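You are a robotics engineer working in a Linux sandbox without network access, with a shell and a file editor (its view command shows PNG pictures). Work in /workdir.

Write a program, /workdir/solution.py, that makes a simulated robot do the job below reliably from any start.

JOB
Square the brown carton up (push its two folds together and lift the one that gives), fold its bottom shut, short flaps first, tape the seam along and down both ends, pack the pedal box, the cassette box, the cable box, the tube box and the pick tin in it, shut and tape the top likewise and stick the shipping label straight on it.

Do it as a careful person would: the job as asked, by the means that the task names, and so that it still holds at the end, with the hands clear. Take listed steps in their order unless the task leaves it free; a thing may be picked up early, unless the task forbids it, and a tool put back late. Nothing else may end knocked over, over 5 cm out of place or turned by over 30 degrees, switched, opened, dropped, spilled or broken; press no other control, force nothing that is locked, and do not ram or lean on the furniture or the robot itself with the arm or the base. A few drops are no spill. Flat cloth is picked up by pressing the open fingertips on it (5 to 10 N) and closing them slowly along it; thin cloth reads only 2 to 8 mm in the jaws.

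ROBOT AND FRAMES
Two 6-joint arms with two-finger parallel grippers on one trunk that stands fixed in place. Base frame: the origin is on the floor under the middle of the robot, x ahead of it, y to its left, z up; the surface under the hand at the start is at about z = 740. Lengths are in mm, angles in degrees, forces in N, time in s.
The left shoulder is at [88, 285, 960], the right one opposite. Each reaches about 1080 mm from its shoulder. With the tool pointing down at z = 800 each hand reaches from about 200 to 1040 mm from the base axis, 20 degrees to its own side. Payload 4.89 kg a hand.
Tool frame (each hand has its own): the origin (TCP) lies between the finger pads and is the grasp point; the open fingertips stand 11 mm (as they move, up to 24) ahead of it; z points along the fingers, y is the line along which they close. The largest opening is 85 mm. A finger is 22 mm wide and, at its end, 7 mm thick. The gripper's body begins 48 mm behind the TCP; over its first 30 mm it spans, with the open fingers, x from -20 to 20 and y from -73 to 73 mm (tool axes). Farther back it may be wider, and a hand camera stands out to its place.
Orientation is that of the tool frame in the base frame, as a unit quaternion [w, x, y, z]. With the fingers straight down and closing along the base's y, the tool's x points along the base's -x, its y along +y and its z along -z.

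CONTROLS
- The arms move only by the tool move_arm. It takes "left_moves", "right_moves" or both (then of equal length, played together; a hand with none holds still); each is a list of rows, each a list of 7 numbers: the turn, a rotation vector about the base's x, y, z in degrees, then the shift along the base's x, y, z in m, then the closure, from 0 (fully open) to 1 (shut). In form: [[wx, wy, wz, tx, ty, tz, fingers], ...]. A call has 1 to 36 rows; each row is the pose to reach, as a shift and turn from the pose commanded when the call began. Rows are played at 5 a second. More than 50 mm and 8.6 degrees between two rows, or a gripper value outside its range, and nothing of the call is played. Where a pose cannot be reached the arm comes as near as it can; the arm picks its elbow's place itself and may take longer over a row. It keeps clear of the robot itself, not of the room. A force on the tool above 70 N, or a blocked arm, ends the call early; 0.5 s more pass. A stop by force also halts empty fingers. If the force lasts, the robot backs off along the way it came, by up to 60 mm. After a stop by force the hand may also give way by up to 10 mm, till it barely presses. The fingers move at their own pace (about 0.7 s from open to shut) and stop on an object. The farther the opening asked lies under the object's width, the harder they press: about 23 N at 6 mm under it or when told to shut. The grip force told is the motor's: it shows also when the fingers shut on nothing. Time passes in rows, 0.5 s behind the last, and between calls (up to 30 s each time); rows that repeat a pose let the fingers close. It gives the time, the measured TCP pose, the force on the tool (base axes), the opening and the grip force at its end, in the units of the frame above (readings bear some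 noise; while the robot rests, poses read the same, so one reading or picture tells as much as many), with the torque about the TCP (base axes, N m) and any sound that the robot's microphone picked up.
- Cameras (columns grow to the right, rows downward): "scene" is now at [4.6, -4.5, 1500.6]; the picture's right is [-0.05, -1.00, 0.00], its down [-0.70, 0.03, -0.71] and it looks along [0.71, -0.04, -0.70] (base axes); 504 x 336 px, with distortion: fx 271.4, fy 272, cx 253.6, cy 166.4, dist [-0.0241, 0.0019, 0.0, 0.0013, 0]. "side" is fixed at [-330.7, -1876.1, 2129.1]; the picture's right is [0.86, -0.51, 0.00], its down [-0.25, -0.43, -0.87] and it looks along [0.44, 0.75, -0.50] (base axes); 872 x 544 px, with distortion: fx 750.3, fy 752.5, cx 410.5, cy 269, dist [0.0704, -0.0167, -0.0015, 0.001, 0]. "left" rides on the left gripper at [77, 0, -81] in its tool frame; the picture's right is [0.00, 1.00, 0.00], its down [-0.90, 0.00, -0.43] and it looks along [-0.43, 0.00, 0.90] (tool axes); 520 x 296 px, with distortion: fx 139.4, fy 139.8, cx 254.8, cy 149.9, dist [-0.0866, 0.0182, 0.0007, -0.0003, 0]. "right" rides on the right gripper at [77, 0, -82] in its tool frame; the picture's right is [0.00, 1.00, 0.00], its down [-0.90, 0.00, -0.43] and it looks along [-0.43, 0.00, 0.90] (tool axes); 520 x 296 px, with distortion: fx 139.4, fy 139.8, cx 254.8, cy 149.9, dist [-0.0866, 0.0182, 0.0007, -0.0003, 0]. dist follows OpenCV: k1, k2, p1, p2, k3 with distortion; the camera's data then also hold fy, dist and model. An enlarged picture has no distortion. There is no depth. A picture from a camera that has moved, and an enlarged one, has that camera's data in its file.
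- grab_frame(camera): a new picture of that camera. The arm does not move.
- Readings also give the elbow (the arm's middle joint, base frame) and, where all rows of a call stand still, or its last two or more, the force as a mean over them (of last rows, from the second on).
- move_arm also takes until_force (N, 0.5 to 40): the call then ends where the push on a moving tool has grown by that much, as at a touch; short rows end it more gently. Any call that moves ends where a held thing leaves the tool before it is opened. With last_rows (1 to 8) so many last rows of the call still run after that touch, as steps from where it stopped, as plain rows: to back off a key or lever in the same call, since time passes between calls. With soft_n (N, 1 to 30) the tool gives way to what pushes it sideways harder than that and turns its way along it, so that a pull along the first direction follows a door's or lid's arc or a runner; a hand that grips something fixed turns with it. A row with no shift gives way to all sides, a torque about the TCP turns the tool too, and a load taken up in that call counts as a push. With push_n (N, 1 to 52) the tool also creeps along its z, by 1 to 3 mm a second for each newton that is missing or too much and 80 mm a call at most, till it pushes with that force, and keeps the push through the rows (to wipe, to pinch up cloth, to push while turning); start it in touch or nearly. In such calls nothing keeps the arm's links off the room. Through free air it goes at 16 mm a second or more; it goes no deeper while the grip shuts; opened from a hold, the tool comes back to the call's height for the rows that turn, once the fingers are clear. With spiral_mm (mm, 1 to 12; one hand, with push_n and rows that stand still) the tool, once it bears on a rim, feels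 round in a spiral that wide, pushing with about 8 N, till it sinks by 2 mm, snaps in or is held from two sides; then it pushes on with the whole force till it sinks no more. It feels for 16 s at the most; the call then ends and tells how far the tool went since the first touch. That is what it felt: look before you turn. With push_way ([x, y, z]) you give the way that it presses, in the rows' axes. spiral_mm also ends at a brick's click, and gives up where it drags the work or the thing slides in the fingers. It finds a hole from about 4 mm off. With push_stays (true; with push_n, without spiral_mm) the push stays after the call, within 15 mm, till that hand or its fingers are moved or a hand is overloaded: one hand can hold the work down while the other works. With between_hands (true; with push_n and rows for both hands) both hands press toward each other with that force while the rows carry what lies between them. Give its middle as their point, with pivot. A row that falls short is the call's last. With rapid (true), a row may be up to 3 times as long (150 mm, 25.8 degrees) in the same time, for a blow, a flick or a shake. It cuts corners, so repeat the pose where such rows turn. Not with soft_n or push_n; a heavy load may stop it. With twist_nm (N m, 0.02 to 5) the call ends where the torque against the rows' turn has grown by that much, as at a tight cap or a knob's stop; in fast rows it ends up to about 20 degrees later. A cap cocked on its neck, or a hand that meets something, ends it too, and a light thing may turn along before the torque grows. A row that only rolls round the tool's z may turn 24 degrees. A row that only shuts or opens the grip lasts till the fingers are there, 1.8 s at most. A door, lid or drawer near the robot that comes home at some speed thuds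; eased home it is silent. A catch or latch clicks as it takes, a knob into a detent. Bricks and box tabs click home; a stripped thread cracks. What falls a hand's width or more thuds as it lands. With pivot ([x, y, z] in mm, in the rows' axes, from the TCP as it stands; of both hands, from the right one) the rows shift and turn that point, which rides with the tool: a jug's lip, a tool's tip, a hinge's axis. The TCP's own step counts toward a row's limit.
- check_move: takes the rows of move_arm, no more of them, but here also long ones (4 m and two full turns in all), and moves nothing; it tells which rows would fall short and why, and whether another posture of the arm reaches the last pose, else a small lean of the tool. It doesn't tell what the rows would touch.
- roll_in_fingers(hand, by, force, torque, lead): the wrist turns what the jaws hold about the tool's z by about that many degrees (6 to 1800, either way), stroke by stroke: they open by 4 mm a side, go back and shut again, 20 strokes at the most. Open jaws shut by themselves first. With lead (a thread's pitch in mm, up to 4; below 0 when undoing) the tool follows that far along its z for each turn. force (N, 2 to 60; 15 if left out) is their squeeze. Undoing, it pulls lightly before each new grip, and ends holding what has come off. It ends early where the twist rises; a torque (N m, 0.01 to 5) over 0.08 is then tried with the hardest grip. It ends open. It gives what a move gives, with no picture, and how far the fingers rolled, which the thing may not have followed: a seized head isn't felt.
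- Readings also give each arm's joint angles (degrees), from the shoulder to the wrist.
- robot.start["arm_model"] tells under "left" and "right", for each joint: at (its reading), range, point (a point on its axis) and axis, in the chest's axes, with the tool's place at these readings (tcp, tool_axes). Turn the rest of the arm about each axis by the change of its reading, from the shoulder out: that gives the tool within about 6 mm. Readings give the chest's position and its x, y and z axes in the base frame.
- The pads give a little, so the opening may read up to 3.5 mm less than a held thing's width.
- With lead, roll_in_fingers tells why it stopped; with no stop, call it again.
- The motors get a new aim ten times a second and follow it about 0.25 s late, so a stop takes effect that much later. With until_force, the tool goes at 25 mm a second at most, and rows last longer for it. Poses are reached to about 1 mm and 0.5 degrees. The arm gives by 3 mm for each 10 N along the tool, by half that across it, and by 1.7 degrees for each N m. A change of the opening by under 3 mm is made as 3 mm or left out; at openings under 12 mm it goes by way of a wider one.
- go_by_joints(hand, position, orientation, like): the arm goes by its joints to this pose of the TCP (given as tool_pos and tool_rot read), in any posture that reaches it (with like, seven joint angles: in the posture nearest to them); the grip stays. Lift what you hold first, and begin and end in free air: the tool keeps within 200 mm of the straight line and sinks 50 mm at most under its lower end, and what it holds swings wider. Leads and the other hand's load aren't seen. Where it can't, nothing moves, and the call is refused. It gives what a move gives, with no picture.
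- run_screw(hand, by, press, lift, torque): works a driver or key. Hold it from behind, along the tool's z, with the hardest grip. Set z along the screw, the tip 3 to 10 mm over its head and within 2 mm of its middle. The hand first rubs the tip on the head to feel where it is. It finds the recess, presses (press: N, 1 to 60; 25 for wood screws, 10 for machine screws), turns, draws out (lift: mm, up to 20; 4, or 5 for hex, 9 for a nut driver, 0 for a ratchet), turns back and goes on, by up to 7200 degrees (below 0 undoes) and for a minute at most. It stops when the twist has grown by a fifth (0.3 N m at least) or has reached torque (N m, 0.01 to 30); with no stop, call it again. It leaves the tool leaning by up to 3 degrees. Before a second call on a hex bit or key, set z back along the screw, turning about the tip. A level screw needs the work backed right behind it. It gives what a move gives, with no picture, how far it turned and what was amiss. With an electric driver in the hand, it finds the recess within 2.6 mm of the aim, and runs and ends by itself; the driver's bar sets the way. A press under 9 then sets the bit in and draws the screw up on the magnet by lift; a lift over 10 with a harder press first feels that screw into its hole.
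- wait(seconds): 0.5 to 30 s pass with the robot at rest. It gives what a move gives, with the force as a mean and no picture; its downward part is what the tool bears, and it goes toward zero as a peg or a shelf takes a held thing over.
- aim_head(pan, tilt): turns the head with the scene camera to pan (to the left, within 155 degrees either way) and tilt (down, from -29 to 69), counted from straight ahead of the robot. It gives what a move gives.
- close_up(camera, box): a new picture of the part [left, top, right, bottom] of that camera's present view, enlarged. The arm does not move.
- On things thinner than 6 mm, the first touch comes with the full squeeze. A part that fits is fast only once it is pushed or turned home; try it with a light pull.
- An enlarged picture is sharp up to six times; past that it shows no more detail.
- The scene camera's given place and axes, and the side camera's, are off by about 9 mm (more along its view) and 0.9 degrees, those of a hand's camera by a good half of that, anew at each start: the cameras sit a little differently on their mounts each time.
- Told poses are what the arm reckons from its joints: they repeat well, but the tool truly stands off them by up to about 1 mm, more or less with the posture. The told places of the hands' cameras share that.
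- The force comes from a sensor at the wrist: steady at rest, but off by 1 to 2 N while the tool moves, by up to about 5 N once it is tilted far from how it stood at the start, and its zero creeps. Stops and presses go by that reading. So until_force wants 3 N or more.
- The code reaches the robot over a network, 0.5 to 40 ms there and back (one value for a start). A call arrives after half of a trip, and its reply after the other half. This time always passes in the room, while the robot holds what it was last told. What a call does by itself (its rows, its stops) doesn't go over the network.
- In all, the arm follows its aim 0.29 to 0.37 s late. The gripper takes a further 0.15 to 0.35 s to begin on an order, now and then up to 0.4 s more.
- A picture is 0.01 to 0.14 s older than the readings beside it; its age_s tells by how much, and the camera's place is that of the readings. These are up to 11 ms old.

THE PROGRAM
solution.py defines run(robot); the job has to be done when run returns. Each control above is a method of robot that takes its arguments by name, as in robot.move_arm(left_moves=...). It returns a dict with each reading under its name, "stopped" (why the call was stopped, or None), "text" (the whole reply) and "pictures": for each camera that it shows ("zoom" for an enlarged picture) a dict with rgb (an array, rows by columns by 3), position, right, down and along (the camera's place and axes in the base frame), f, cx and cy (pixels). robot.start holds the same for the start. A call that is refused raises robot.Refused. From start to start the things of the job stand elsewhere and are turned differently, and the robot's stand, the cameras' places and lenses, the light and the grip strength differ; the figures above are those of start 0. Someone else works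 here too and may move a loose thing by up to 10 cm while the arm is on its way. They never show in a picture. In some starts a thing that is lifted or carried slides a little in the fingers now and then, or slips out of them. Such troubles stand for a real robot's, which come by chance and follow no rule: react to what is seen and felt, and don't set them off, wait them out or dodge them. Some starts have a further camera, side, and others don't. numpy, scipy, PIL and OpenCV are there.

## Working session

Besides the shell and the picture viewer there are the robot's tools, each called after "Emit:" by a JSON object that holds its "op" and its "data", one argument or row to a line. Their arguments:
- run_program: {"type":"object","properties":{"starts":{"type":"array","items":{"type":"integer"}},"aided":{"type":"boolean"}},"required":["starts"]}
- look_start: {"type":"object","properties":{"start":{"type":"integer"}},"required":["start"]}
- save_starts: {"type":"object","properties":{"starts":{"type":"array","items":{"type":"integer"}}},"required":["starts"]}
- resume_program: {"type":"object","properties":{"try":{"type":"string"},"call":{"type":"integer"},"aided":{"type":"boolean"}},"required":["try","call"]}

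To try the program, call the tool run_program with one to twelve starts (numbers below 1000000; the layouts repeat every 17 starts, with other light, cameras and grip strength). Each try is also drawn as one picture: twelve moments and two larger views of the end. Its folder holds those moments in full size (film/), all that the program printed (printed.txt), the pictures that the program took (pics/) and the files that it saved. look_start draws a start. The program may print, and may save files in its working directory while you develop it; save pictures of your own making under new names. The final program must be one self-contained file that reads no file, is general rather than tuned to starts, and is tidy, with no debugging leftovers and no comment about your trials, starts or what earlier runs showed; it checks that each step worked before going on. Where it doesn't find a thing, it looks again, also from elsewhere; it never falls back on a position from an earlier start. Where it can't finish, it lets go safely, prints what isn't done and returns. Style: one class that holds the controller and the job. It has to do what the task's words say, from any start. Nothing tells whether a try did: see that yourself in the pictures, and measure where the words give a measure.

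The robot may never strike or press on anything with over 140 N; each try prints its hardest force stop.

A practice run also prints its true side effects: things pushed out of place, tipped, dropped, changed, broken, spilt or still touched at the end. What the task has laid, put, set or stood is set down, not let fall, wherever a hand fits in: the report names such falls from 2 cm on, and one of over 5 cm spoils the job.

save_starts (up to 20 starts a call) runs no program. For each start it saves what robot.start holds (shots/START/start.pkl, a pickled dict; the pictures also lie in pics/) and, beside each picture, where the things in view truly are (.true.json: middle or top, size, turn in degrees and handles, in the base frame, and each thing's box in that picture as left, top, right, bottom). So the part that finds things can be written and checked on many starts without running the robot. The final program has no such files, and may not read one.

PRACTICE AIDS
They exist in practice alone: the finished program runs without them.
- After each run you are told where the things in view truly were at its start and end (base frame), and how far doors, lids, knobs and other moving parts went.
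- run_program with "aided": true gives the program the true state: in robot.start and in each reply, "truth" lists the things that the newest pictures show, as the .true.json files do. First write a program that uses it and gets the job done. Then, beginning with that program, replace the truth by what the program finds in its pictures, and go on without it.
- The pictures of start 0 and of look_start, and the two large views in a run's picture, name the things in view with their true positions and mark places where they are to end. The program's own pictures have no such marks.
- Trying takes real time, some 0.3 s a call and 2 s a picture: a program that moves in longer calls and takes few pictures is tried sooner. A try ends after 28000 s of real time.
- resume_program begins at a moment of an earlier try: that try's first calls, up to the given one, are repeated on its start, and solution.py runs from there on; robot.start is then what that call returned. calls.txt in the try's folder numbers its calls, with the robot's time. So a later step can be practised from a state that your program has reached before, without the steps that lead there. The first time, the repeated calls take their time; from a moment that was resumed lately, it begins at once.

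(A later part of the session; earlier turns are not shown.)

```bash
cd /workdir && ls -la && ls runs | tail -5
```

```text
total 76
drwxr-xr-x  9 agent agent  4096 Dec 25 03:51 .
drwxr-xr-x 22 root  root   4096 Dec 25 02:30 ..
drwxr-xr-x  2 agent agent  4096 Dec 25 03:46 __pycache__
-rw-r--r--  1 agent agent  4320 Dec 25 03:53 kin.py
-rw-r--r--  1 agent agent  7324 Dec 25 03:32 lib.py
drwxr-xr-x  2 agent agent  4096 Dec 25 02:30 pics
drwxr-xr-x 28 agent agent  4096 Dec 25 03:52 runs
drwxr-xr-x 19 agent agent  4096 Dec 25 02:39 shots
-rw-r--r--  1 agent agent  1281 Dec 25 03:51 solution.py
-rw-r--r--  1 agent agent 10477 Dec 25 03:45 stages.py
drwxr-xr-x  3 agent agent  4096 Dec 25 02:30 start0
drwxr-xr-x  2 agent agent  4096 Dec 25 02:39 tmp
drwxr-xr-x  2 agent agent  4096 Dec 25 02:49 tools
023_start0
024_start0
025_start0
026_start0
027_start0
```

```bash
cd /workdir && cat lib.py && cat stages.py
```

```text
import numpy as np, cv2, os, json, pickle, time
T0=time.time()
from scipy.spatial.transform import Rotation as Rot
np.set_printoptions(precision=1, suppress=True, linewidth=200)
def V(*a): return np.array(a,float)
def unit(v): v=np.asarray(v,float); return v/np.linalg.norm(v)
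def rot(axis,deg): return Rot.from_rotvec(unit(axis)*np.radians(deg)).as_matrix()
X,Y,Z=np.eye(3)
def frame(z,y=None,x=None):
    z=unit(z)
    if y is not None:
        y=unit(np.asarray(y,float)-z*np.dot(y,z)); x=np.cross(y,z)
    else:
        x=unit(np.asarray(x,float)-z*np.dot(x,z)); y=np.cross(z,x)
    return np.column_stack([x,y,z])
DOWN=frame(-Z,Y)
def down(yaw=0): return rot(Z,yaw)@DOWN
def q2R(q): return Rot.from_quat([q[1],q[2],q[3],q[0]]).as_matrix()
def R2q(R): q=Rot.from_matrix(R).as_quat(); return [float(q[3]),float(q[0]),float(q[1]),float(q[2])]
def rv(R): return np.degrees(Rot.from_matrix(R).as_rotvec())
L,Rr='left','right'
class B:
    strict=True
    def __init__(s,robot,state=None):
        s.robot=robot; s.r=robot.start; s.T={}; s.n=0
        s.note(robot.start)
        if 'left_tool_pos' not in s.r: s.note(robot.wait(seconds=0.5))
        s.p={h:V(*s.r[h+'_tool_pos']) for h in (L,Rr)}
        s.R={h:q2R(s.r[h+'_tool_rot']) for h in (L,Rr)}
        s.g={h:(1.0 if s.r[h+'_grip_force']>5 else float(np.clip(1-s.r[h+'_grip_width']/85,0,1))) for h in (L,Rr)}
    def note(s,r):
        for t in r.get('truth',[]) or []: s.T[t['name'].replace('brown carton ','')]=dict(t,stamp=s.n)
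        if 'left_tool_pos' in r: s.r=r
        s.n+=1
        return r
    def pos(s,h): return V(*s.r[h+'_tool_pos'])
    def ori(s,h): return q2R(s.r[h+'_tool_rot'])
    def F(s,h): return V(*s.r[h+'_wrist_force'])
    def M(s,h): return V(*s.r[h+'_wrist_torque'])
    def W(s,h): return s.r[h+'_grip_width']
    def sync(s,h): s.p[h]=s.pos(h); s.R[h]=s.ori(h)
    def st(s,tag='',hands=(L,Rr)):
        o=f"[{s.n-1}] t={s.r['t']}/{time.time()-T0:.0f} {tag}"
        for h in hands: o+=f" | {h[0]} p{s.pos(h)} F{s.F(h)} w{s.W(h)}"
        if s.r.get('stopped'): o+=' STOP'
        for k in s.r:
            if 'sound' in k or 'heard' in k or 'micro' in k: o+=f' {k}:{s.r[k]}'
        print(o)
    def play(s,paths,**kw):
        """paths: hand -> list of (p,R,g) absolute poses, one per row"""
        n=max(len(v) for v in paths.values())
        paths={h:list(v)+[v[-1]]*(n-len(v)) for h,v in paths.items()}
        for i in range(0,n,36):
            a={}
            for h,v in paths.items():
                a[h+'_moves']=[[*map(float,rv(R@s.R[h].T)),*map(float,(p-s.p[h])/1000),float(g)] for p,R,g in v[i:i+36]]
            r=s.note(s.robot.move_arm(**a,**kw))
            for h,v in paths.items(): s.p[h],s.R[h],s.g[h]=v[i:i+36][-1]
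            if r.get('stopped') or 'short' in r['text']:
                if 'by as much as was asked' not in str(r.get('stopped')): print('  !!',r.get('stopped'),[l for l in r['text'].split('\n') if 'short' in l])
                for h in paths: s.sync(h)
                if 'short' in r['text'] and s.strict: raise SystemExit
                break
            if 'push_n' in kw or 'soft_n' in kw:
                for h in paths: s.sync(h)
        return r
    def legs(s,h,way,v=40,w=8):
        p,R,g=s.p[h],s.R[h],s.g[h]; out=[]
        for q in way:
            q=tuple(q)+(None,)*3
            p1=p if q[0] is None else V(*q[0]); R1=R if q[1] is None else q[1]; g1=g if q[2] is None else q[2]
            d=Rot.from_matrix(R1@R.T).as_rotvec()
            n=int(max(1,np.ceil(np.linalg.norm(p1-p)/v-1e-6),np.ceil(np.degrees(np.linalg.norm(d))/w-1e-6)))
            for k in range(1,n+1): out.append((p+(p1-p)*k/n,Rot.from_rotvec(d*k/n).as_matrix()@R,g1))
            p,R,g=p1,R1,g1
        return out
    def go(s,h,*way,v=40,w=8,**kw): return s.play({h:s.legs(h,way,v,w)},**kw)
    def go2(s,lw,rw,v=40,w=8,**kw): return s.play({L:s.legs(L,lw,v,w),Rr:s.legs(Rr,rw,v,w)},**kw)
    def grip(s,h,g,n=2): return s.play({h:[(s.p[h],s.R[h],g)]*n})
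    def pic(s,cam): return s.note(s.robot.grab_frame(camera=cam))['pictures'][cam]
    def zoom(s,cam,box): return s.note(s.robot.close_up(camera=cam,box=[int(round(b)) for b in box]))['pictures']['zoom']
    def campose(s,h,eye,at,up):
        """tool pose that puts the hand camera at eye looking at 'at' (up = picture's up)"""
        al=unit(V(*at)-V(*eye)); dn=-unit(V(*up)-al*np.dot(up,al)); rt=np.cross(dn,al)
        C=np.column_stack([[0,1,0],unit([-0.903,0,-0.43]),unit([-0.43,0,0.903])])
        R=np.column_stack([rt,dn,al])@C.T
        return V(*eye)-R@V(77,0,-81),R
    def zoom_at(s,cam,pt,size,c=None):
        if c is None:
            if cam in (L,Rr):
                R=s.ori(cam); c=dict(s.cam0[cam]) if hasattr(s,'cam0') else dict(f=139.4,cx=254.8,cy=149.9,dist=[-0.0866,0.0182,0,0,0])
                c.update(position=s.pos(cam)+R@V(77,0,-81),right=R@Y,down=R@unit([-0.903,0,-0.43]),along=R@unit([-0.43,0,0.903]))
            else: c=s.cams[cam]
        u,v=project(c,V(*pt)); d=np.dot(V(*pt)-c['position'],c['along']); w=size/d*c['f']/2
        H,Wd={'scene':(336,504),'side':(544,872)}.get(cam,(296,520))
        hh=w*H/Wd
        return s.zoom(cam,[max(0,u-w),max(0,v-hh),min(Wd,u+w),min(H,v+hh)])
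    def carton(s,fresh=6):
        print('   ',{k.replace(' flap','').replace('bottom','B').replace('top','T'):round(t['now']) for k,t in s.T.items() if 'now' in t and s.n-t['stamp']<=fresh},{k:(t.get('top',t.get('centre')),t.get('yaw'),t.get('tilt')) for k,t in s.T.items() if k in('inside','brown carton') and s.n-t['stamp']<=fresh})
def project(c,P):
    d=np.asarray(P,float)-np.asarray(c['position']); z=d@np.asarray(c['along']); x=d@np.asarray(c['right'])/z; y=d@np.asarray(c['down'])/z
    if c.get('dist') is not None:
        k1,k2,p1,p2,k3=c['dist']; r2=x*x+y*y; k=1+k1*r2+k2*r2*r2+k3*r2**3
        x,y=x*k+2*p1*x*y+p2*(r2+2*x*x),y*k+p1*(r2+2*y*y)+2*p2*x*y
    return np.stack([c['cx']+c['f']*x,c['cy']+c.get('fy',c['f'])*y],-1)
def ray(c,uv):
    uv=np.asarray(uv,float).reshape(-1,2)
    x=(uv[:,0]-c['cx'])/c['f']; y=(uv[:,1]-c['cy'])/c.get('fy',c['f'])
    if c.get('dist') is not None:
        q=cv2.undistortPointsIter(np.stack([x,y],-1)[:,None],np.eye(3),np.asarray(c['dist'],float),None,None,(3,40,1e-8))[:,0]; x,y=q[:,0],q[:,1]
    return x[:,None]*np.asarray(c['right'])+y[:,None]*np.asarray(c['down'])+np.asarray(c['along'])
def hit(c,uv,z):
    d=ray(c,uv); return np.asarray(c['position'])+d*((z-c['position'][2])/d[:,2])[:,None]
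def load(path):
    c=json.load(open(path.replace('.png','.json'))); c={k:(np.array(v) if isinstance(v,list) else v) for k,v in c.items()}
    c['rgb']=cv2.imread(path)[:,:,::-1].copy(); return c
def tri(obs):
    A=np.zeros((3,3)); b=np.zeros(3); ds=[]
    for c,uv in obs:
        d=unit(ray(c,uv)[0]); P=np.eye(3)-np.outer(d,d); A+=P; b+=P@np.asarray(c['position']); ds.append((P,np.asarray(c['position'])))
    p=np.linalg.solve(A,b); return p,[round(float(np.linalg.norm(P@(p-o))),1) for P,o in ds]
def ortho(c,o,u,v,w,h,res=1.0):
    """resample picture on the plane o + a*u + b*v, a in +-w/2 (right), b in +-h/2 (down)"""
    a,b=np.meshgrid((np.arange(int(w/res))+.5)*res-w/2,(np.arange(int(h/res))+.5)*res-h/2)
    P=V(*o)+a[...,None]*V(*u)+b[...,None]*V(*v); q=project(c,P).astype(np.float32)
    return cv2.remap(c['rgb'],q[...,0],q[...,1],cv2.INTER_CUBIC)
from lib import *
TZ=740.
def tip(w): y=37-(85.4-w)/2; return 11+np.sqrt(57.5**2-y*y)-44
def G(w): return 1-w/85
def sind(a): return np.sin(np.radians(a))
def cosd(a): return np.cos(np.radians(a))
def flat_pose(b):
    t=b.T['inside']; R=rot(Z,t['yaw']+90); return V(*t['top'][:2],0)+R@V(45,-75,0),t['yaw']+90
def wall(b):
    for k in sorted(('left wall','right wall','back wall'),key=lambda k:-b.T.get(k,{'stamp':-1})['stamp']):
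        return b.T[k]['now'] if k!='back wall' else 180-b.T[k]['now']
def drag(b,c2,yaw2):
    c,yaw=flat_pose(b); e=rot(Z,yaw)@Y; e2=rot(Z,yaw2)@Y
    b.go2([(c+e*110+Z*800,down(0),1)],[(c-e*110+Z*800,down(0),1)])
    b.go2([(c+e*110+Z*772.5,)],[(c-e*110+Z*774,)],v=10); b.st('press')
    b.go2([(c2+e2*110+Z*772.5,down(yaw2-yaw))],[(c2-e2*110+Z*774,down(yaw2-yaw))],v=15); b.st('dragged')
    b.go2([(b.p[L]+Z*60,)],[(b.p[Rr]+Z*60,)]); print(flat_pose(b))
def poke(h,yaw,edge,t):
    """pose that puts the inner corner of the shut fingertips at edge"""
    s=1 if h==L else -1; R=rot(Z,yaw)@rot(X,-s*t)@DOWN
    return edge-R@V(0,-7*s,24),R,1
def square(b,end=90):
    c,yaw=flat_pose(b); e=rot(Z,yaw)@Y
    def both(A,C,tl=15,tr=15): return [poke(L,yaw,A,tl)],[poke(Rr,yaw,C,tr)]
    l,r=both(c+e*194+Z*800,c-e*194+Z*800); l2,r2=both(c+e*194+Z*748,c-e*194+Z*748)
    b.go2(l+l2,r+r2)
    A=c+e*184+Z*(TZ+4); C=c-e*184+Z*(TZ+7.5)
    b.go2(*both(A+e*10,C-e*10)); b.go2(*both(A-e*2,C+e*2),v=4); b.st('sq')
    def at(a,d):
        shift=-e*74*(1-cosd(a)); tl=15+25*np.clip((a-45)/40,0,1)
        return both(A+shift-e*d+Z*(14*(sind(tl)-sind(15))),C+shift+e*(148*(1-cosd(a))+d)+Z*(148*(sind(a)-sind(2))),tl)
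    for seq in [[(8,4),(16,8),(26,4)],[(35,2),(45,1.5),(55,1),(65,0),(75,0),(end,0)]]:
        l,r=[],[]
        for a,d in seq: x=at(a,d); l+=x[0]; r+=x[1]
        sync2(b,l,r,v=10); print(f'a{a} d{d} wall {wall(b)} dist {np.linalg.norm(b.pos(L)-b.pos(Rr)):.1f}',b.F(L),b.F(Rr))
    return c+Z*(TZ+78),yaw
def sync2(b,l,r,v=40,w=8,**kw):
    """way points of both hands, reached together"""
    out={L:[],Rr:[]}; cur={h:(b.p[h],b.R[h],b.g[h]) for h in out}
    for wl,wr in zip(l,r):
        nx={}
        for h,q in ((L,wl),(Rr,wr)):
            q=tuple(q)+(None,)*3; nx[h]=tuple(c if a is None else a for a,c in zip(q,cur[h]))
        d={h:Rot.from_matrix(nx[h][1]@cur[h][1].T).as_rotvec() for h in out}
        n=int(max(1,*[np.ceil(np.linalg.norm(nx[h][0]-cur[h][0])/v-1e-6) for h in out],*[np.ceil(np.degrees(np.linalg.norm(d[h]))/w-1e-6) for h in out]))
        for h in out:
            for k in range(1,n+1): out[h].append((cur[h][0]+(nx[h][0]-cur[h][0])*k/n,Rot.from_rotvec(d[h]*k/n).as_matrix()@cur[h][1],cur[h][2]+(nx[h][2]-cur[h][2])*k/n))
        cur=nx
    return b.play(out,**kw)
def on_plane(mid,n,R,w):
    """pose with the middle of the fingertips over mid and their foremost corner on the plane through mid (n points into the plane)"""
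    reach=max(np.dot(n,R@V(a,c,0)) for a in (-11,11) for c in (-w/2-7,w/2+7))
    return mid-n*reach-R@V(0,0,tip(w)),R,G(w)
def handover(b,c,yaw,p0=-60):
    Rz=rot(Z,yaw); e=Rz@Y
    hp=hold_pose(L,c,yaw,p0,114+12)
    b.go(L,(b.p[L]+e*15+Z*40,),(hp[0]+e*10+Z*10,hp[1]),hold_pose(L,c,yaw,p0,114+10),hold_pose(L,c,yaw,p0,115),v=20); b.st(f'left holds {wall(b)}')
    R0=b.R[Rr]; R1=hold_pose(Rr,c,yaw,0,0)[1]; d=Rot.from_matrix(R1@R0.T).as_rotvec()
    w=c-e*116; way=[on_plane(w+Z*73,e,R0,0),on_plane(w+Z*60,e,R0,0)]
    way+=[on_plane(w+Z*60,e,Rot.from_rotvec(d*k/12).as_matrix()@R0,0) for k in range(1,13)]
    up=Rz@rot(Y,p0)@X*np.sign(-p0)
    for k in range(1,9): way.append(on_plane(w+Z*60+(up*42-Z*60)*k/8,e,hold_pose(Rr,c,yaw,p0*k/8,0)[1],0))
    for k in range(1,7): way.append(on_plane(w+up*42*(1-k/6),e,hold_pose(Rr,c,yaw,p0,0)[1],85*k/6))
    b.go(Rr,*way,v=8,w=8.5); b.st(f'right holds {wall(b)}')
def hold_pose(h,c,yaw,pitch,gap,tilt=30,w=85):
    """pitch: 0 = fingers down, -90 = fingers forward; gap = distance of the fingertip edges from the middle"""
    s=1 if h==L else -1
    Rw=rot(Z,yaw)@rot(Y,pitch); R=Rw@rot(X,-s*tilt)@down(-90*s)
    return c+Rw@Y*s*gap+R@V(11,0,-tip(w)),R,G(w)
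def holds(c,yaw,pitch,gap,shear=0):
    Rw=rot(Z,yaw)@rot(Y,pitch); out=[]
    for h,sg in ((L,1),(Rr,-1)):
        p,R,g=hold_pose(h,c,yaw,pitch,gap); out.append((p,R,g))
    return out
def turn(b,c,yaw,c2,yaw2,p0=-60,p1=30,lift=75,pre=25,squeeze=4,overfold=0):
    def both(*a): return [hold_pose(L,*a)],[hold_pose(Rr,*a)]
    if pre:
        l,r=both(c,yaw,p0,114+pre)
        b.go2([(l[0][0]+Z*110,l[0][1],0)]+l,[(r[0][0]+Z*110,r[0][1],0)]+r); b.st('pre')
    b.go2(*both(c,yaw,p0,114-squeeze),v=6); b.st(f'held wall {wall(b)}')
    l,r=both(c+Z*lift,yaw,p0,114-squeeze)
    for k in range(1,13):
        f=k/12; cc=c+(c2-c)*f; cc[2]=c[2]+lift+(c2[2]+20-c[2]-lift)*f
        a=both(cc,yaw+(yaw2-yaw)*f,p0+(p1-p0)*f,114-squeeze); l+=a[0]; r+=a[1]
    sync2(b,l,r,v=25); b.st('turned'); b.carton()
    if overfold:
        l,r=[],[]; Rz=rot(Z,yaw2)
        for a in list(np.linspace(0,overfold,6)[1:])+list(np.linspace(overfold,0,6)[1:]):
            d=Rz@V(110*sind(a),-110*(1-cosd(a)),0)
            l.append(hold_pose(L,cc+d,yaw2,p1,114-squeeze)); r.append(hold_pose(Rr,cc-d,yaw2,p1,114-squeeze))
        sync2(b,l[:5],r[:5],v=10); b.st(f'over {wall(b)}'); sync2(b,l[5:],r[5:],v=10); b.st(f'back {wall(b)}')
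    b.go2(*both(c2-Z*10,yaw2,p1,114-squeeze),v=5,until_force=3); b.st('down')
    cc=c2+Z*(b.pos(L)[2]-hold_pose(L,c2,yaw2,p1,114)[0][2]); print('set at',cc)
    b.go2(*both(cc,yaw2,p1,114+30),v=8); b.st('rel'); b.carton()
def edge_pose(edge,n,R,w=0):
    """pose whose fingertip corner foremost along n lies at the height and depth of edge (middle of the tips in the third direction)"""
    cs=[R@V(a,c,0) for a in (-11,11) for c in (-w/2-7,w/2+7)]
    return edge-n*max(np.dot(n,q) for q in cs)-R@V(0,0,tip(w)),R,G(w)
def flap_pose(hinge,inw,a,r,R,w=0,off=4):
    """fingertips on the outer face of a flap turned a degrees inward, r from its hinge"""
    along=inw*sind(a)+Z*cosd(a); n=inw*cosd(a)-Z*sind(a)
    return edge_pose(hinge+along*r-n*off,n,R,w)
def face(half,a,r): return half-r*sind(a)+4*cosd(a), r*cosd(a)+4*sind(a)
def hold_long(c,yaw,H,up,y=30,w=64,tilt=25):
    Rz=rot(Z,yaw); R=Rz@rot(X,-tilt)@down(-90)
    return c+Rz@Y*y+Z*(H+8+up)-R@V(11,0,tip(w)),R,G(w)
def crease(b,c,yaw,H,deep=100,w=40):
    Rz=rot(Z,yaw); ex,ey=Rz@X,Rz@Y
    def S(h,a,back=0,up=0):
        s=1 if h==L else -1; R=Rz@rot(X,-25*s)@down(-90*s)
        d,z=face(110,a,60); n=-s*ey*cosd(a)-Z*sind(a)
        return edge_pose(c+ey*s*(d+back)+Z*(H+z+up)+n*2*a/90,n,R,w)
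    def both(seq): return [S(L,*a) for a in seq],[S(Rr,*a) for a in seq]
    l,r=both([(0,25,70),(0,15)])
    sync2(b,[(b.p[L]+ey*20+Z*140,)]+l,[(b.p[Rr]-ey*20+Z*140,)]+r)
    sync2(b,*both([(a,) for a in list(range(0,deep,10))+[deep]]),v=15); b.st('crease'); b.carton(1)
    sync2(b,*both([(80,),(60,),(40,),(30,20,30)]),v=30)
def shut(b,c,yaw,H,pics=True):
    """c: carton middle (z=0), H: height of the short flaps' hinges"""
    Rz=rot(Z,yaw); ex,ey=Rz@X,Rz@Y; name='front bottom flap' if H>880 else 'front top flap'
    crease(b,c,yaw,H)
    RB=Rz@rot(X,55)@down(90)
    def A(a,back=0,up=0,t=24):
        RA=Rz@rot(X,-t)@down(-173)
        d,z=face(110,a,63); return c+ex*33+ey*(d+back+2*cosd(a))+Z*(H+z+up)-RA@V(0,-46,tip(85)),RA,0
    def Bs(a,back=0,up=0):
        d,z=face(110,a,58); n=ey*cosd(a)-Z*sind(a)
        return edge_pose(c-ex*6-ey*(d+back)+Z*(H+z+up)+n*3*a/90,n,RB)
    sync2(b,[(b.p[L]+Z*30,),A(35,10,60),A(35)],[(b.p[Rr]+Z*30,),Bs(35,20,60),Bs(35)]); b.carton(1)
    seq=list(range(40,91,10))
    sync2(b,[A(a) for a in seq+[94]]+[A(94+3*k/6,t=24-4*k) for k in range(1,7)],[Bs(a) for a in seq+[99]*7],v=15); b.st('pivot'); b.carton(1)
    RB2=Rz@rot(Y,-25)@rot(X,30)@down(90)
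    def Bl(a,y=-35,back=0,up=0):
        d,z=face(74,a,68-6*min(a,30)/30); n=ex*cosd(a)-Z*sind(a)
        return edge_pose(c+ey*y-ex*(d+back)+Z*(H+4+z+up)+n*3*a/90,n,RB2)
    p=b.p[Rr]
    b.go(Rr,(p-ey*45+Z*35,),(p-ey*90+Z*40,),Bl(0,-160,30),Bl(0,-35,25),Bl(0,-35,5))
    pA=b.p[L]; seq=(0,5,10,15,20,30,40,50,60,70,80,90)
    r=sync2(b,[(pA-Z*6*min(a,40)/40,) for a in seq],[Bl(a) for a in seq],v=15,until_force=14); b.st(f'long1'); b.carton(1)
    if r['stopped'] or b.T[name]['now']<60: b.zoom_at('scene',c+Z*H,500); return
    RA2=Rz@rot(X,-25)@down(-90); w=36
    def Al(a,back=0,up=0):
        d,z=face(74,a,65-(65-74+w/2)*min(a,60)/60); return c+ey*30+ex*(d-w/2+back)+Z*(H+4+z+up)-RA2@V(11,0,tip(w)),RA2,G(w)
    b.go2([(b.p[L]+Z*100,),Al(0,12,60),Al(0,12)],[(b.p[Rr]-Z*7,)],v=40); b.st('B presses'); b.carton(1)
    b.go(L,*[Al(a) for a in list(range(0,91,10))+[94]],v=15,until_force=15); b.st('long2'); b.carton(1)
    b.go(Rr,(b.p[Rr]+Z*30-ey*30,),(b.p[Rr]+Z*80-ey*150,)); b.st('held'); b.carton(1); b.zoom_at('scene',c+Z*H,500)
ROLLER=V(233,-33,0)
def gun_grip(u=40,tau=30,w=4):
    """tool pose in the gun's frame"""
    return V(u,0,w),rot(Y,-tau)@down(180)
def gun_at(roller,yaw,lean):
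    """gun frame (origin, axes) with its roller's middle at roller, travelling along the carton's +y, handle leaning ahead"""
    R=rot(Z,yaw)@rot(X,-lean)@np.column_stack([-Z,-Y,-X]); return roller-R@ROLLER,R
def tool_of(gun,grip): return gun[0]+gun[1]@grip[0],gun[1]@grip[1]
def overfold(b,cc,yaw,p1=30,amount=48):
    l,r=[],[]; Rz=rot(Z,yaw)
    for a in list(np.linspace(0,amount,9)[1:])+list(np.linspace(amount,0,9)[1:]):
        d=Rz@V(110*sind(a),-110*(1-cosd(a)),0)
        l.append(hold_pose(L,cc+d,yaw,p1,110)); r.append(hold_pose(Rr,cc-d,yaw,p1,110))
    sync2(b,l,r,v=12)
def carry(b,cc,yaw,p,c2,yaw2,p2,n=8,gap=110):
    a=[(cc+(c2-cc)*f,yaw+(yaw2-yaw)*f,p+(p2-p)*f,gap) for f in np.linspace(0,1,n+1)[1:]]
    sync2(b,[hold_pose(L,*x) for x in a],[hold_pose(Rr,*x) for x in a],v=20)
def let_go(b,cc,yaw,p):
    sync2(b,[hold_pose(L,cc,yaw,p,110),hold_pose(L,cc,yaw,p,144)],[hold_pose(Rr,cc,yaw,p,110),hold_pose(Rr,cc,yaw,p,144)],v=6)
def take_gun(b,home,tau=48,u=45):
    g=gun_grip(u,tau,2); p,R=tool_of(home,g)
    b.go(Rr,(b.p[Rr]+Z*30,),(p+Z*190,down(90)),(p+Z*110,tool_of(home,gun_grip(u,20))[1],G(45)),(p+Z*45,R),(p,)); b.grip(Rr,G(8),4); b.st('gripped')
    b.go(Rr,(p+Z*70,),v=15); b.st('lifted'); print(b.T['red tape gun'])
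    return g
def gun_in_hand(b,g):
    t=b.T['red tape gun']; R=b.ori(Rr); p=b.pos(Rr); Rg=R@g[1].T
    print('   gun: handle off',Rg.T@(V(*t['handles'][0])-(p-Rg@g[0])),'centre',Rg.T@(V(*t['centre'])-(p-Rg@g[0])),b.n-t['stamp'],'w',b.W(Rr),'M',b.M(Rr))
```

```bash
cd /workdir && cat kin.py && cat solution.py && cat tools/last.sh tools/mont.py
```

```text
from lib import *
M=pickle.load(open('/workdir/shots/0/start.pkl','rb'))['arm_model']; J=[0,1,3,4,5,6]
class Arm:
    def __init__(s,h):
        m=M[h]; s.at=V(*m['at'])[J]; s.rng=np.array(m['range'])[J]; s.pt=np.array(m['point'])[J]+Z*960; s.ax=np.array([unit(m['axis'][j]) for j in J])
        s.tcp=V(*m['tcp'])+Z*960; s.R0=np.array(m['tool_axes']).T
    def fk(s,q):
        R=np.eye(3); t=np.zeros(3); P=[]; A=[]
        Rs=Rot.from_rotvec(s.ax*np.radians(q-s.at)[:,None]).as_matrix()
        for i in range(6):
            P.append(R@s.pt[i]+t); A.append(R@s.ax[i]); t=t+R@(s.pt[i]-Rs[i]@s.pt[i]); R=R@Rs[i]
        return R@s.tcp+t,R@s.R0,np.array(P),np.array(A)
    def ik(s,p,R,q):
        q=V(*q)
        for it in range(40):
            p0,R0,P,A=s.fk(q); e=np.r_[(p-p0)/300,Rot.from_matrix(R@R0.T).as_rotvec()]
            if np.linalg.norm(e)<1e-3: break
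            Jm=np.vstack([np.cross(A,p0-P).T/300,A.T]); d=np.linalg.solve(Jm.T@Jm+1e-4*np.eye(6),Jm.T@e)
            q=q+np.degrees(d*min(1,0.3/np.abs(d).max()))
        return q,np.linalg.norm(e)*300
    def follow(s,poses,q=None):
        q=s.at.copy() if q is None else q; out=[]
        for p,R,*_ in poses:
            p0,R0,_,_=s.fk(q); d=Rot.from_matrix(R@R0.T).as_rotvec(); n=int(max(1,np.linalg.norm(p-p0)/80,np.degrees(np.linalg.norm(d))/15))
            for k in range(1,n+1): q,e=s.ik(p0+(p-p0)*k/n,Rot.from_rotvec(d*k/n).as_matrix()@R0,q)
            out.append((q,e,np.minimum(q-s.rng[:,0],s.rng[:,1]-q)))
        return out
ARM={h:Arm(h) for h in (L,Rr)}
def show(h,poses,q=None,tag=''):
    for (q,e,m),po in zip(ARM[h].follow(poses,q),poses):
        P=ARM[h].fk(q)[2]
        print(tag,h[0],po[0].round(0),'q',q.round(0),f'err {e:.0f} margin {m.min():.0f}(j{m.argmin()+1})','w1',P[3].round(0),'w2',P[4].round(0),'w3',P[5].round(0))
    return q
class Fake:
    """kinematics-only stand-in for the robot"""
    Refused=Exception
    def __init__(s,poses=None):
        s.q={h:ARM[h].at.copy() for h in ARM}; s.pose={h:ARM[h].fk(s.q[h])[:2] for h in ARM}; s.t=0; s.n=0; s.g={L:0,Rr:0}
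        for h,ps in (poses or {}).items(): s.q[h]=ARM[h].follow(ps)[-1][0]; s.pose[h]=ps[-1][:2]
        s.start=s.reply()
    def reply(s):
        r=dict(t=round(s.t,1),stopped=None,text='',pictures={'zoom':None})
        for h in ARM: r.update({h+'_tool_pos':list(s.pose[h][0]),h+'_tool_rot':R2q(s.pose[h][1]),h+'_wrist_force':[0,0,0],h+'_wrist_torque':[0,0,0],h+'_grip_width':85*(1-s.g[h]),h+'_grip_force':0,h+'_joint angles':list(np.insert(s.q[h],2,0))})
        return r
    def move_arm(s,**a):
        s.n+=1; o=f'call {s.n}'
        for h in ARM:
            rows=a.get(h+'_moves')
            if not rows: continue
            p0,R0=s.pose[h]; lo=np.full(6,999.); err=0; low=999
            for r in rows:
                p=p0+V(*r[3:6])*1000; R=Rot.from_rotvec(np.radians(r[:3])).as_matrix()@R0
                s.q[h],e=ARM[h].ik(p,R,s.q[h]); err=max(err,e); s.q[h][2]=max(s.q[h][2],3)
                lo=np.minimum(lo,np.minimum(s.q[h]-ARM[h].rng[:,0],ARM[h].rng[:,1]-s.q[h])); low=min(low,ARM[h].fk(s.q[h])[2][3:,2].min())
                lo[4]=min(lo[4],abs(s.q[h][4]))
            s.pose[h]=p,R; s.g[h]=rows[-1][6]; n=len(rows)
            if lo.min()<20 or err>1 or low<830: o+=f' | {h[0]} j{lo.argmin()+1} margin {lo.min():.0f} err {err:.0f} low {low:.0f} at {p.round()}'
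        s.t+=n/5+.5
        if '|' in o: print('   FAKE',o)
        return s.reply()
    def wait(s,**a): return s.reply()
    def close_up(s,**a): return s.reply()
def fake(poses=None):
    import collections
    b=B(Fake(poses)); b.T=collections.defaultdict(lambda:dict(now=90,stamp=-99,top=[0,0,0])); b.zoom_at=lambda *a,**k:None; b.carton=lambda *a:None; b.st=lambda t='',*a:print(t); return b
def caps(h,q):
    p,R,P,A=ARM[h].fk(q); e2=P[2]+A[2]*np.dot(P[3]-P[2],A[2])
    z=R[:,2]
    return [(P[1],P[2],58),(P[2],e2,58),(e2,P[3],45),(P[3],P[4],48),(P[4],P[5],48),(P[5],p-z*80,42),(p-z*55+R[:,1]*50,p-z*55-R[:,1]*50,22),(p-z*40,p+z*15,14),(p+R@V(77,0,-81),p+R@V(40,0,-110),20)]
def segd(a,b,c,d):
    t=np.linspace(0,1,9)[:,None]; P=a+(b-a)*t; u=d-c; s=np.clip((P-c)@u/(u@u+1e-9),0,1)
    return np.linalg.norm(P-(c+s[:,None]*u),axis=1).min()
def gap(A,Bc): return min((segd(a,b,c,d)-r-s,i,j) for i,(a,b,r) in enumerate(A) for j,(c,d,s) in enumerate(Bc))
import sys; sys.path.insert(0,'/workdir')
from stages import *
def run(robot,b=None):
    if b is None: b=B(robot)
    b.cams=pickle.load(open('/workdir/shots/0/start.pkl','rb'))['pictures']
    b.g[Rr]=G(8); b.g[L]=G(36); g=gun_grip(45,48,2); c=V(705,0,0)
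    def P(y,z,l): return tool_of(gun_at(c+Y*y+Z*z,0,l),g)
    b.p[Rr],b.R[Rr]=P(-25,931,0); F0=V(-0.2,0,-4.5)
    def rep(t): print(t,'F',b.F(Rr)-F0,b.T['inside']['top'],b.T['front bottom flap']['now'],b.T['back bottom flap']['now'],[l for l in b.r['text'].split('\n') if 'heard' in l])
    b.go(L,(b.p[L]+V(0,40,40),),b.campose(L,V(760,470,1060),V(740,114,800),Z)); rep('left off')
    for y,l in ((40,10),(108,25)):
        b.go(Rr,P(y,931,l),v=12); rep(y)
    b.go(Rr,P(116,931,28),P(124,928,30),P(127,920,32),v=4); rep('edge')
    b.zoom_at(L,V(705,114,900),300)
    for z,l in ((910,33),(895,34),(880,35),(865,36)):
        b.go(Rr,P(127,z,l),v=5); rep(z)
    b.zoom_at(L,V(705,114,900),300)
    b.go(Rr,P(140,865,20),v=5,w=3); rep('tilt')
    b.go(Rr,P(160,865,0),v=5,w=3); rep('tilt')
    b.zoom_at(L,V(705,114,900),300)
if __name__=='__main__':
    from kin import *
    g=gun_grip(45,48,2)
    b=fake({Rr:[tool_of(gun_at(V(705,-25,931),0,0),g)],L:[(V(699,28,946),down(-90))]}); gun_in_hand=lambda *a:0; run(None,b)
#!/bin/bash
# usage: last.sh count cols scale [glob]  -> montage of the last pictures of the last run
R=$(ls -d /workdir/runs/* | sort -V | tail -1); cd /workdir
python3 tools/mont.py tmp/m.png ${2:-3} ${3:-1} $(ls $R/pics/*${4:-zoom}.png | sort -V | tail -${1:-3}); echo $R; tail -1 $R/calls.txt; date +%T
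import sys, cv2, numpy as np
def mont(paths,out,cols=2,scale=1.0,labels=True):
    ims=[]
    for p in paths:
        im=cv2.imread(p) if isinstance(p,str) else p
        if scale!=1: im=cv2.resize(im,None,fx=scale,fy=scale,interpolation=cv2.INTER_CUBIC if scale>1 else cv2.INTER_AREA)
        im=im.copy()
        if labels and isinstance(p,str): cv2.putText(im,'/'.join(p.split('/')[-3:])[-34:],(3,12),0,0.42,(0,255,255),1)
        ims.append(im)
    h=max(i.shape[0] for i in ims); w=max(i.shape[1] for i in ims)
    rows=(len(ims)+cols-1)//cols
    M=np.zeros((rows*h,cols*w,3),np.uint8)
    for k,i in enumerate(ims):
        M[k//cols*h:k//cols*h+i.shape[0],k%cols*w:k%cols*w+i.shape[1]]=i
    cv2.imwrite(out,M)
if __name__=='__main__':
    mont(sys.argv[4:],sys.argv[1],int(sys.argv[2]),float(sys.argv[3]))
```

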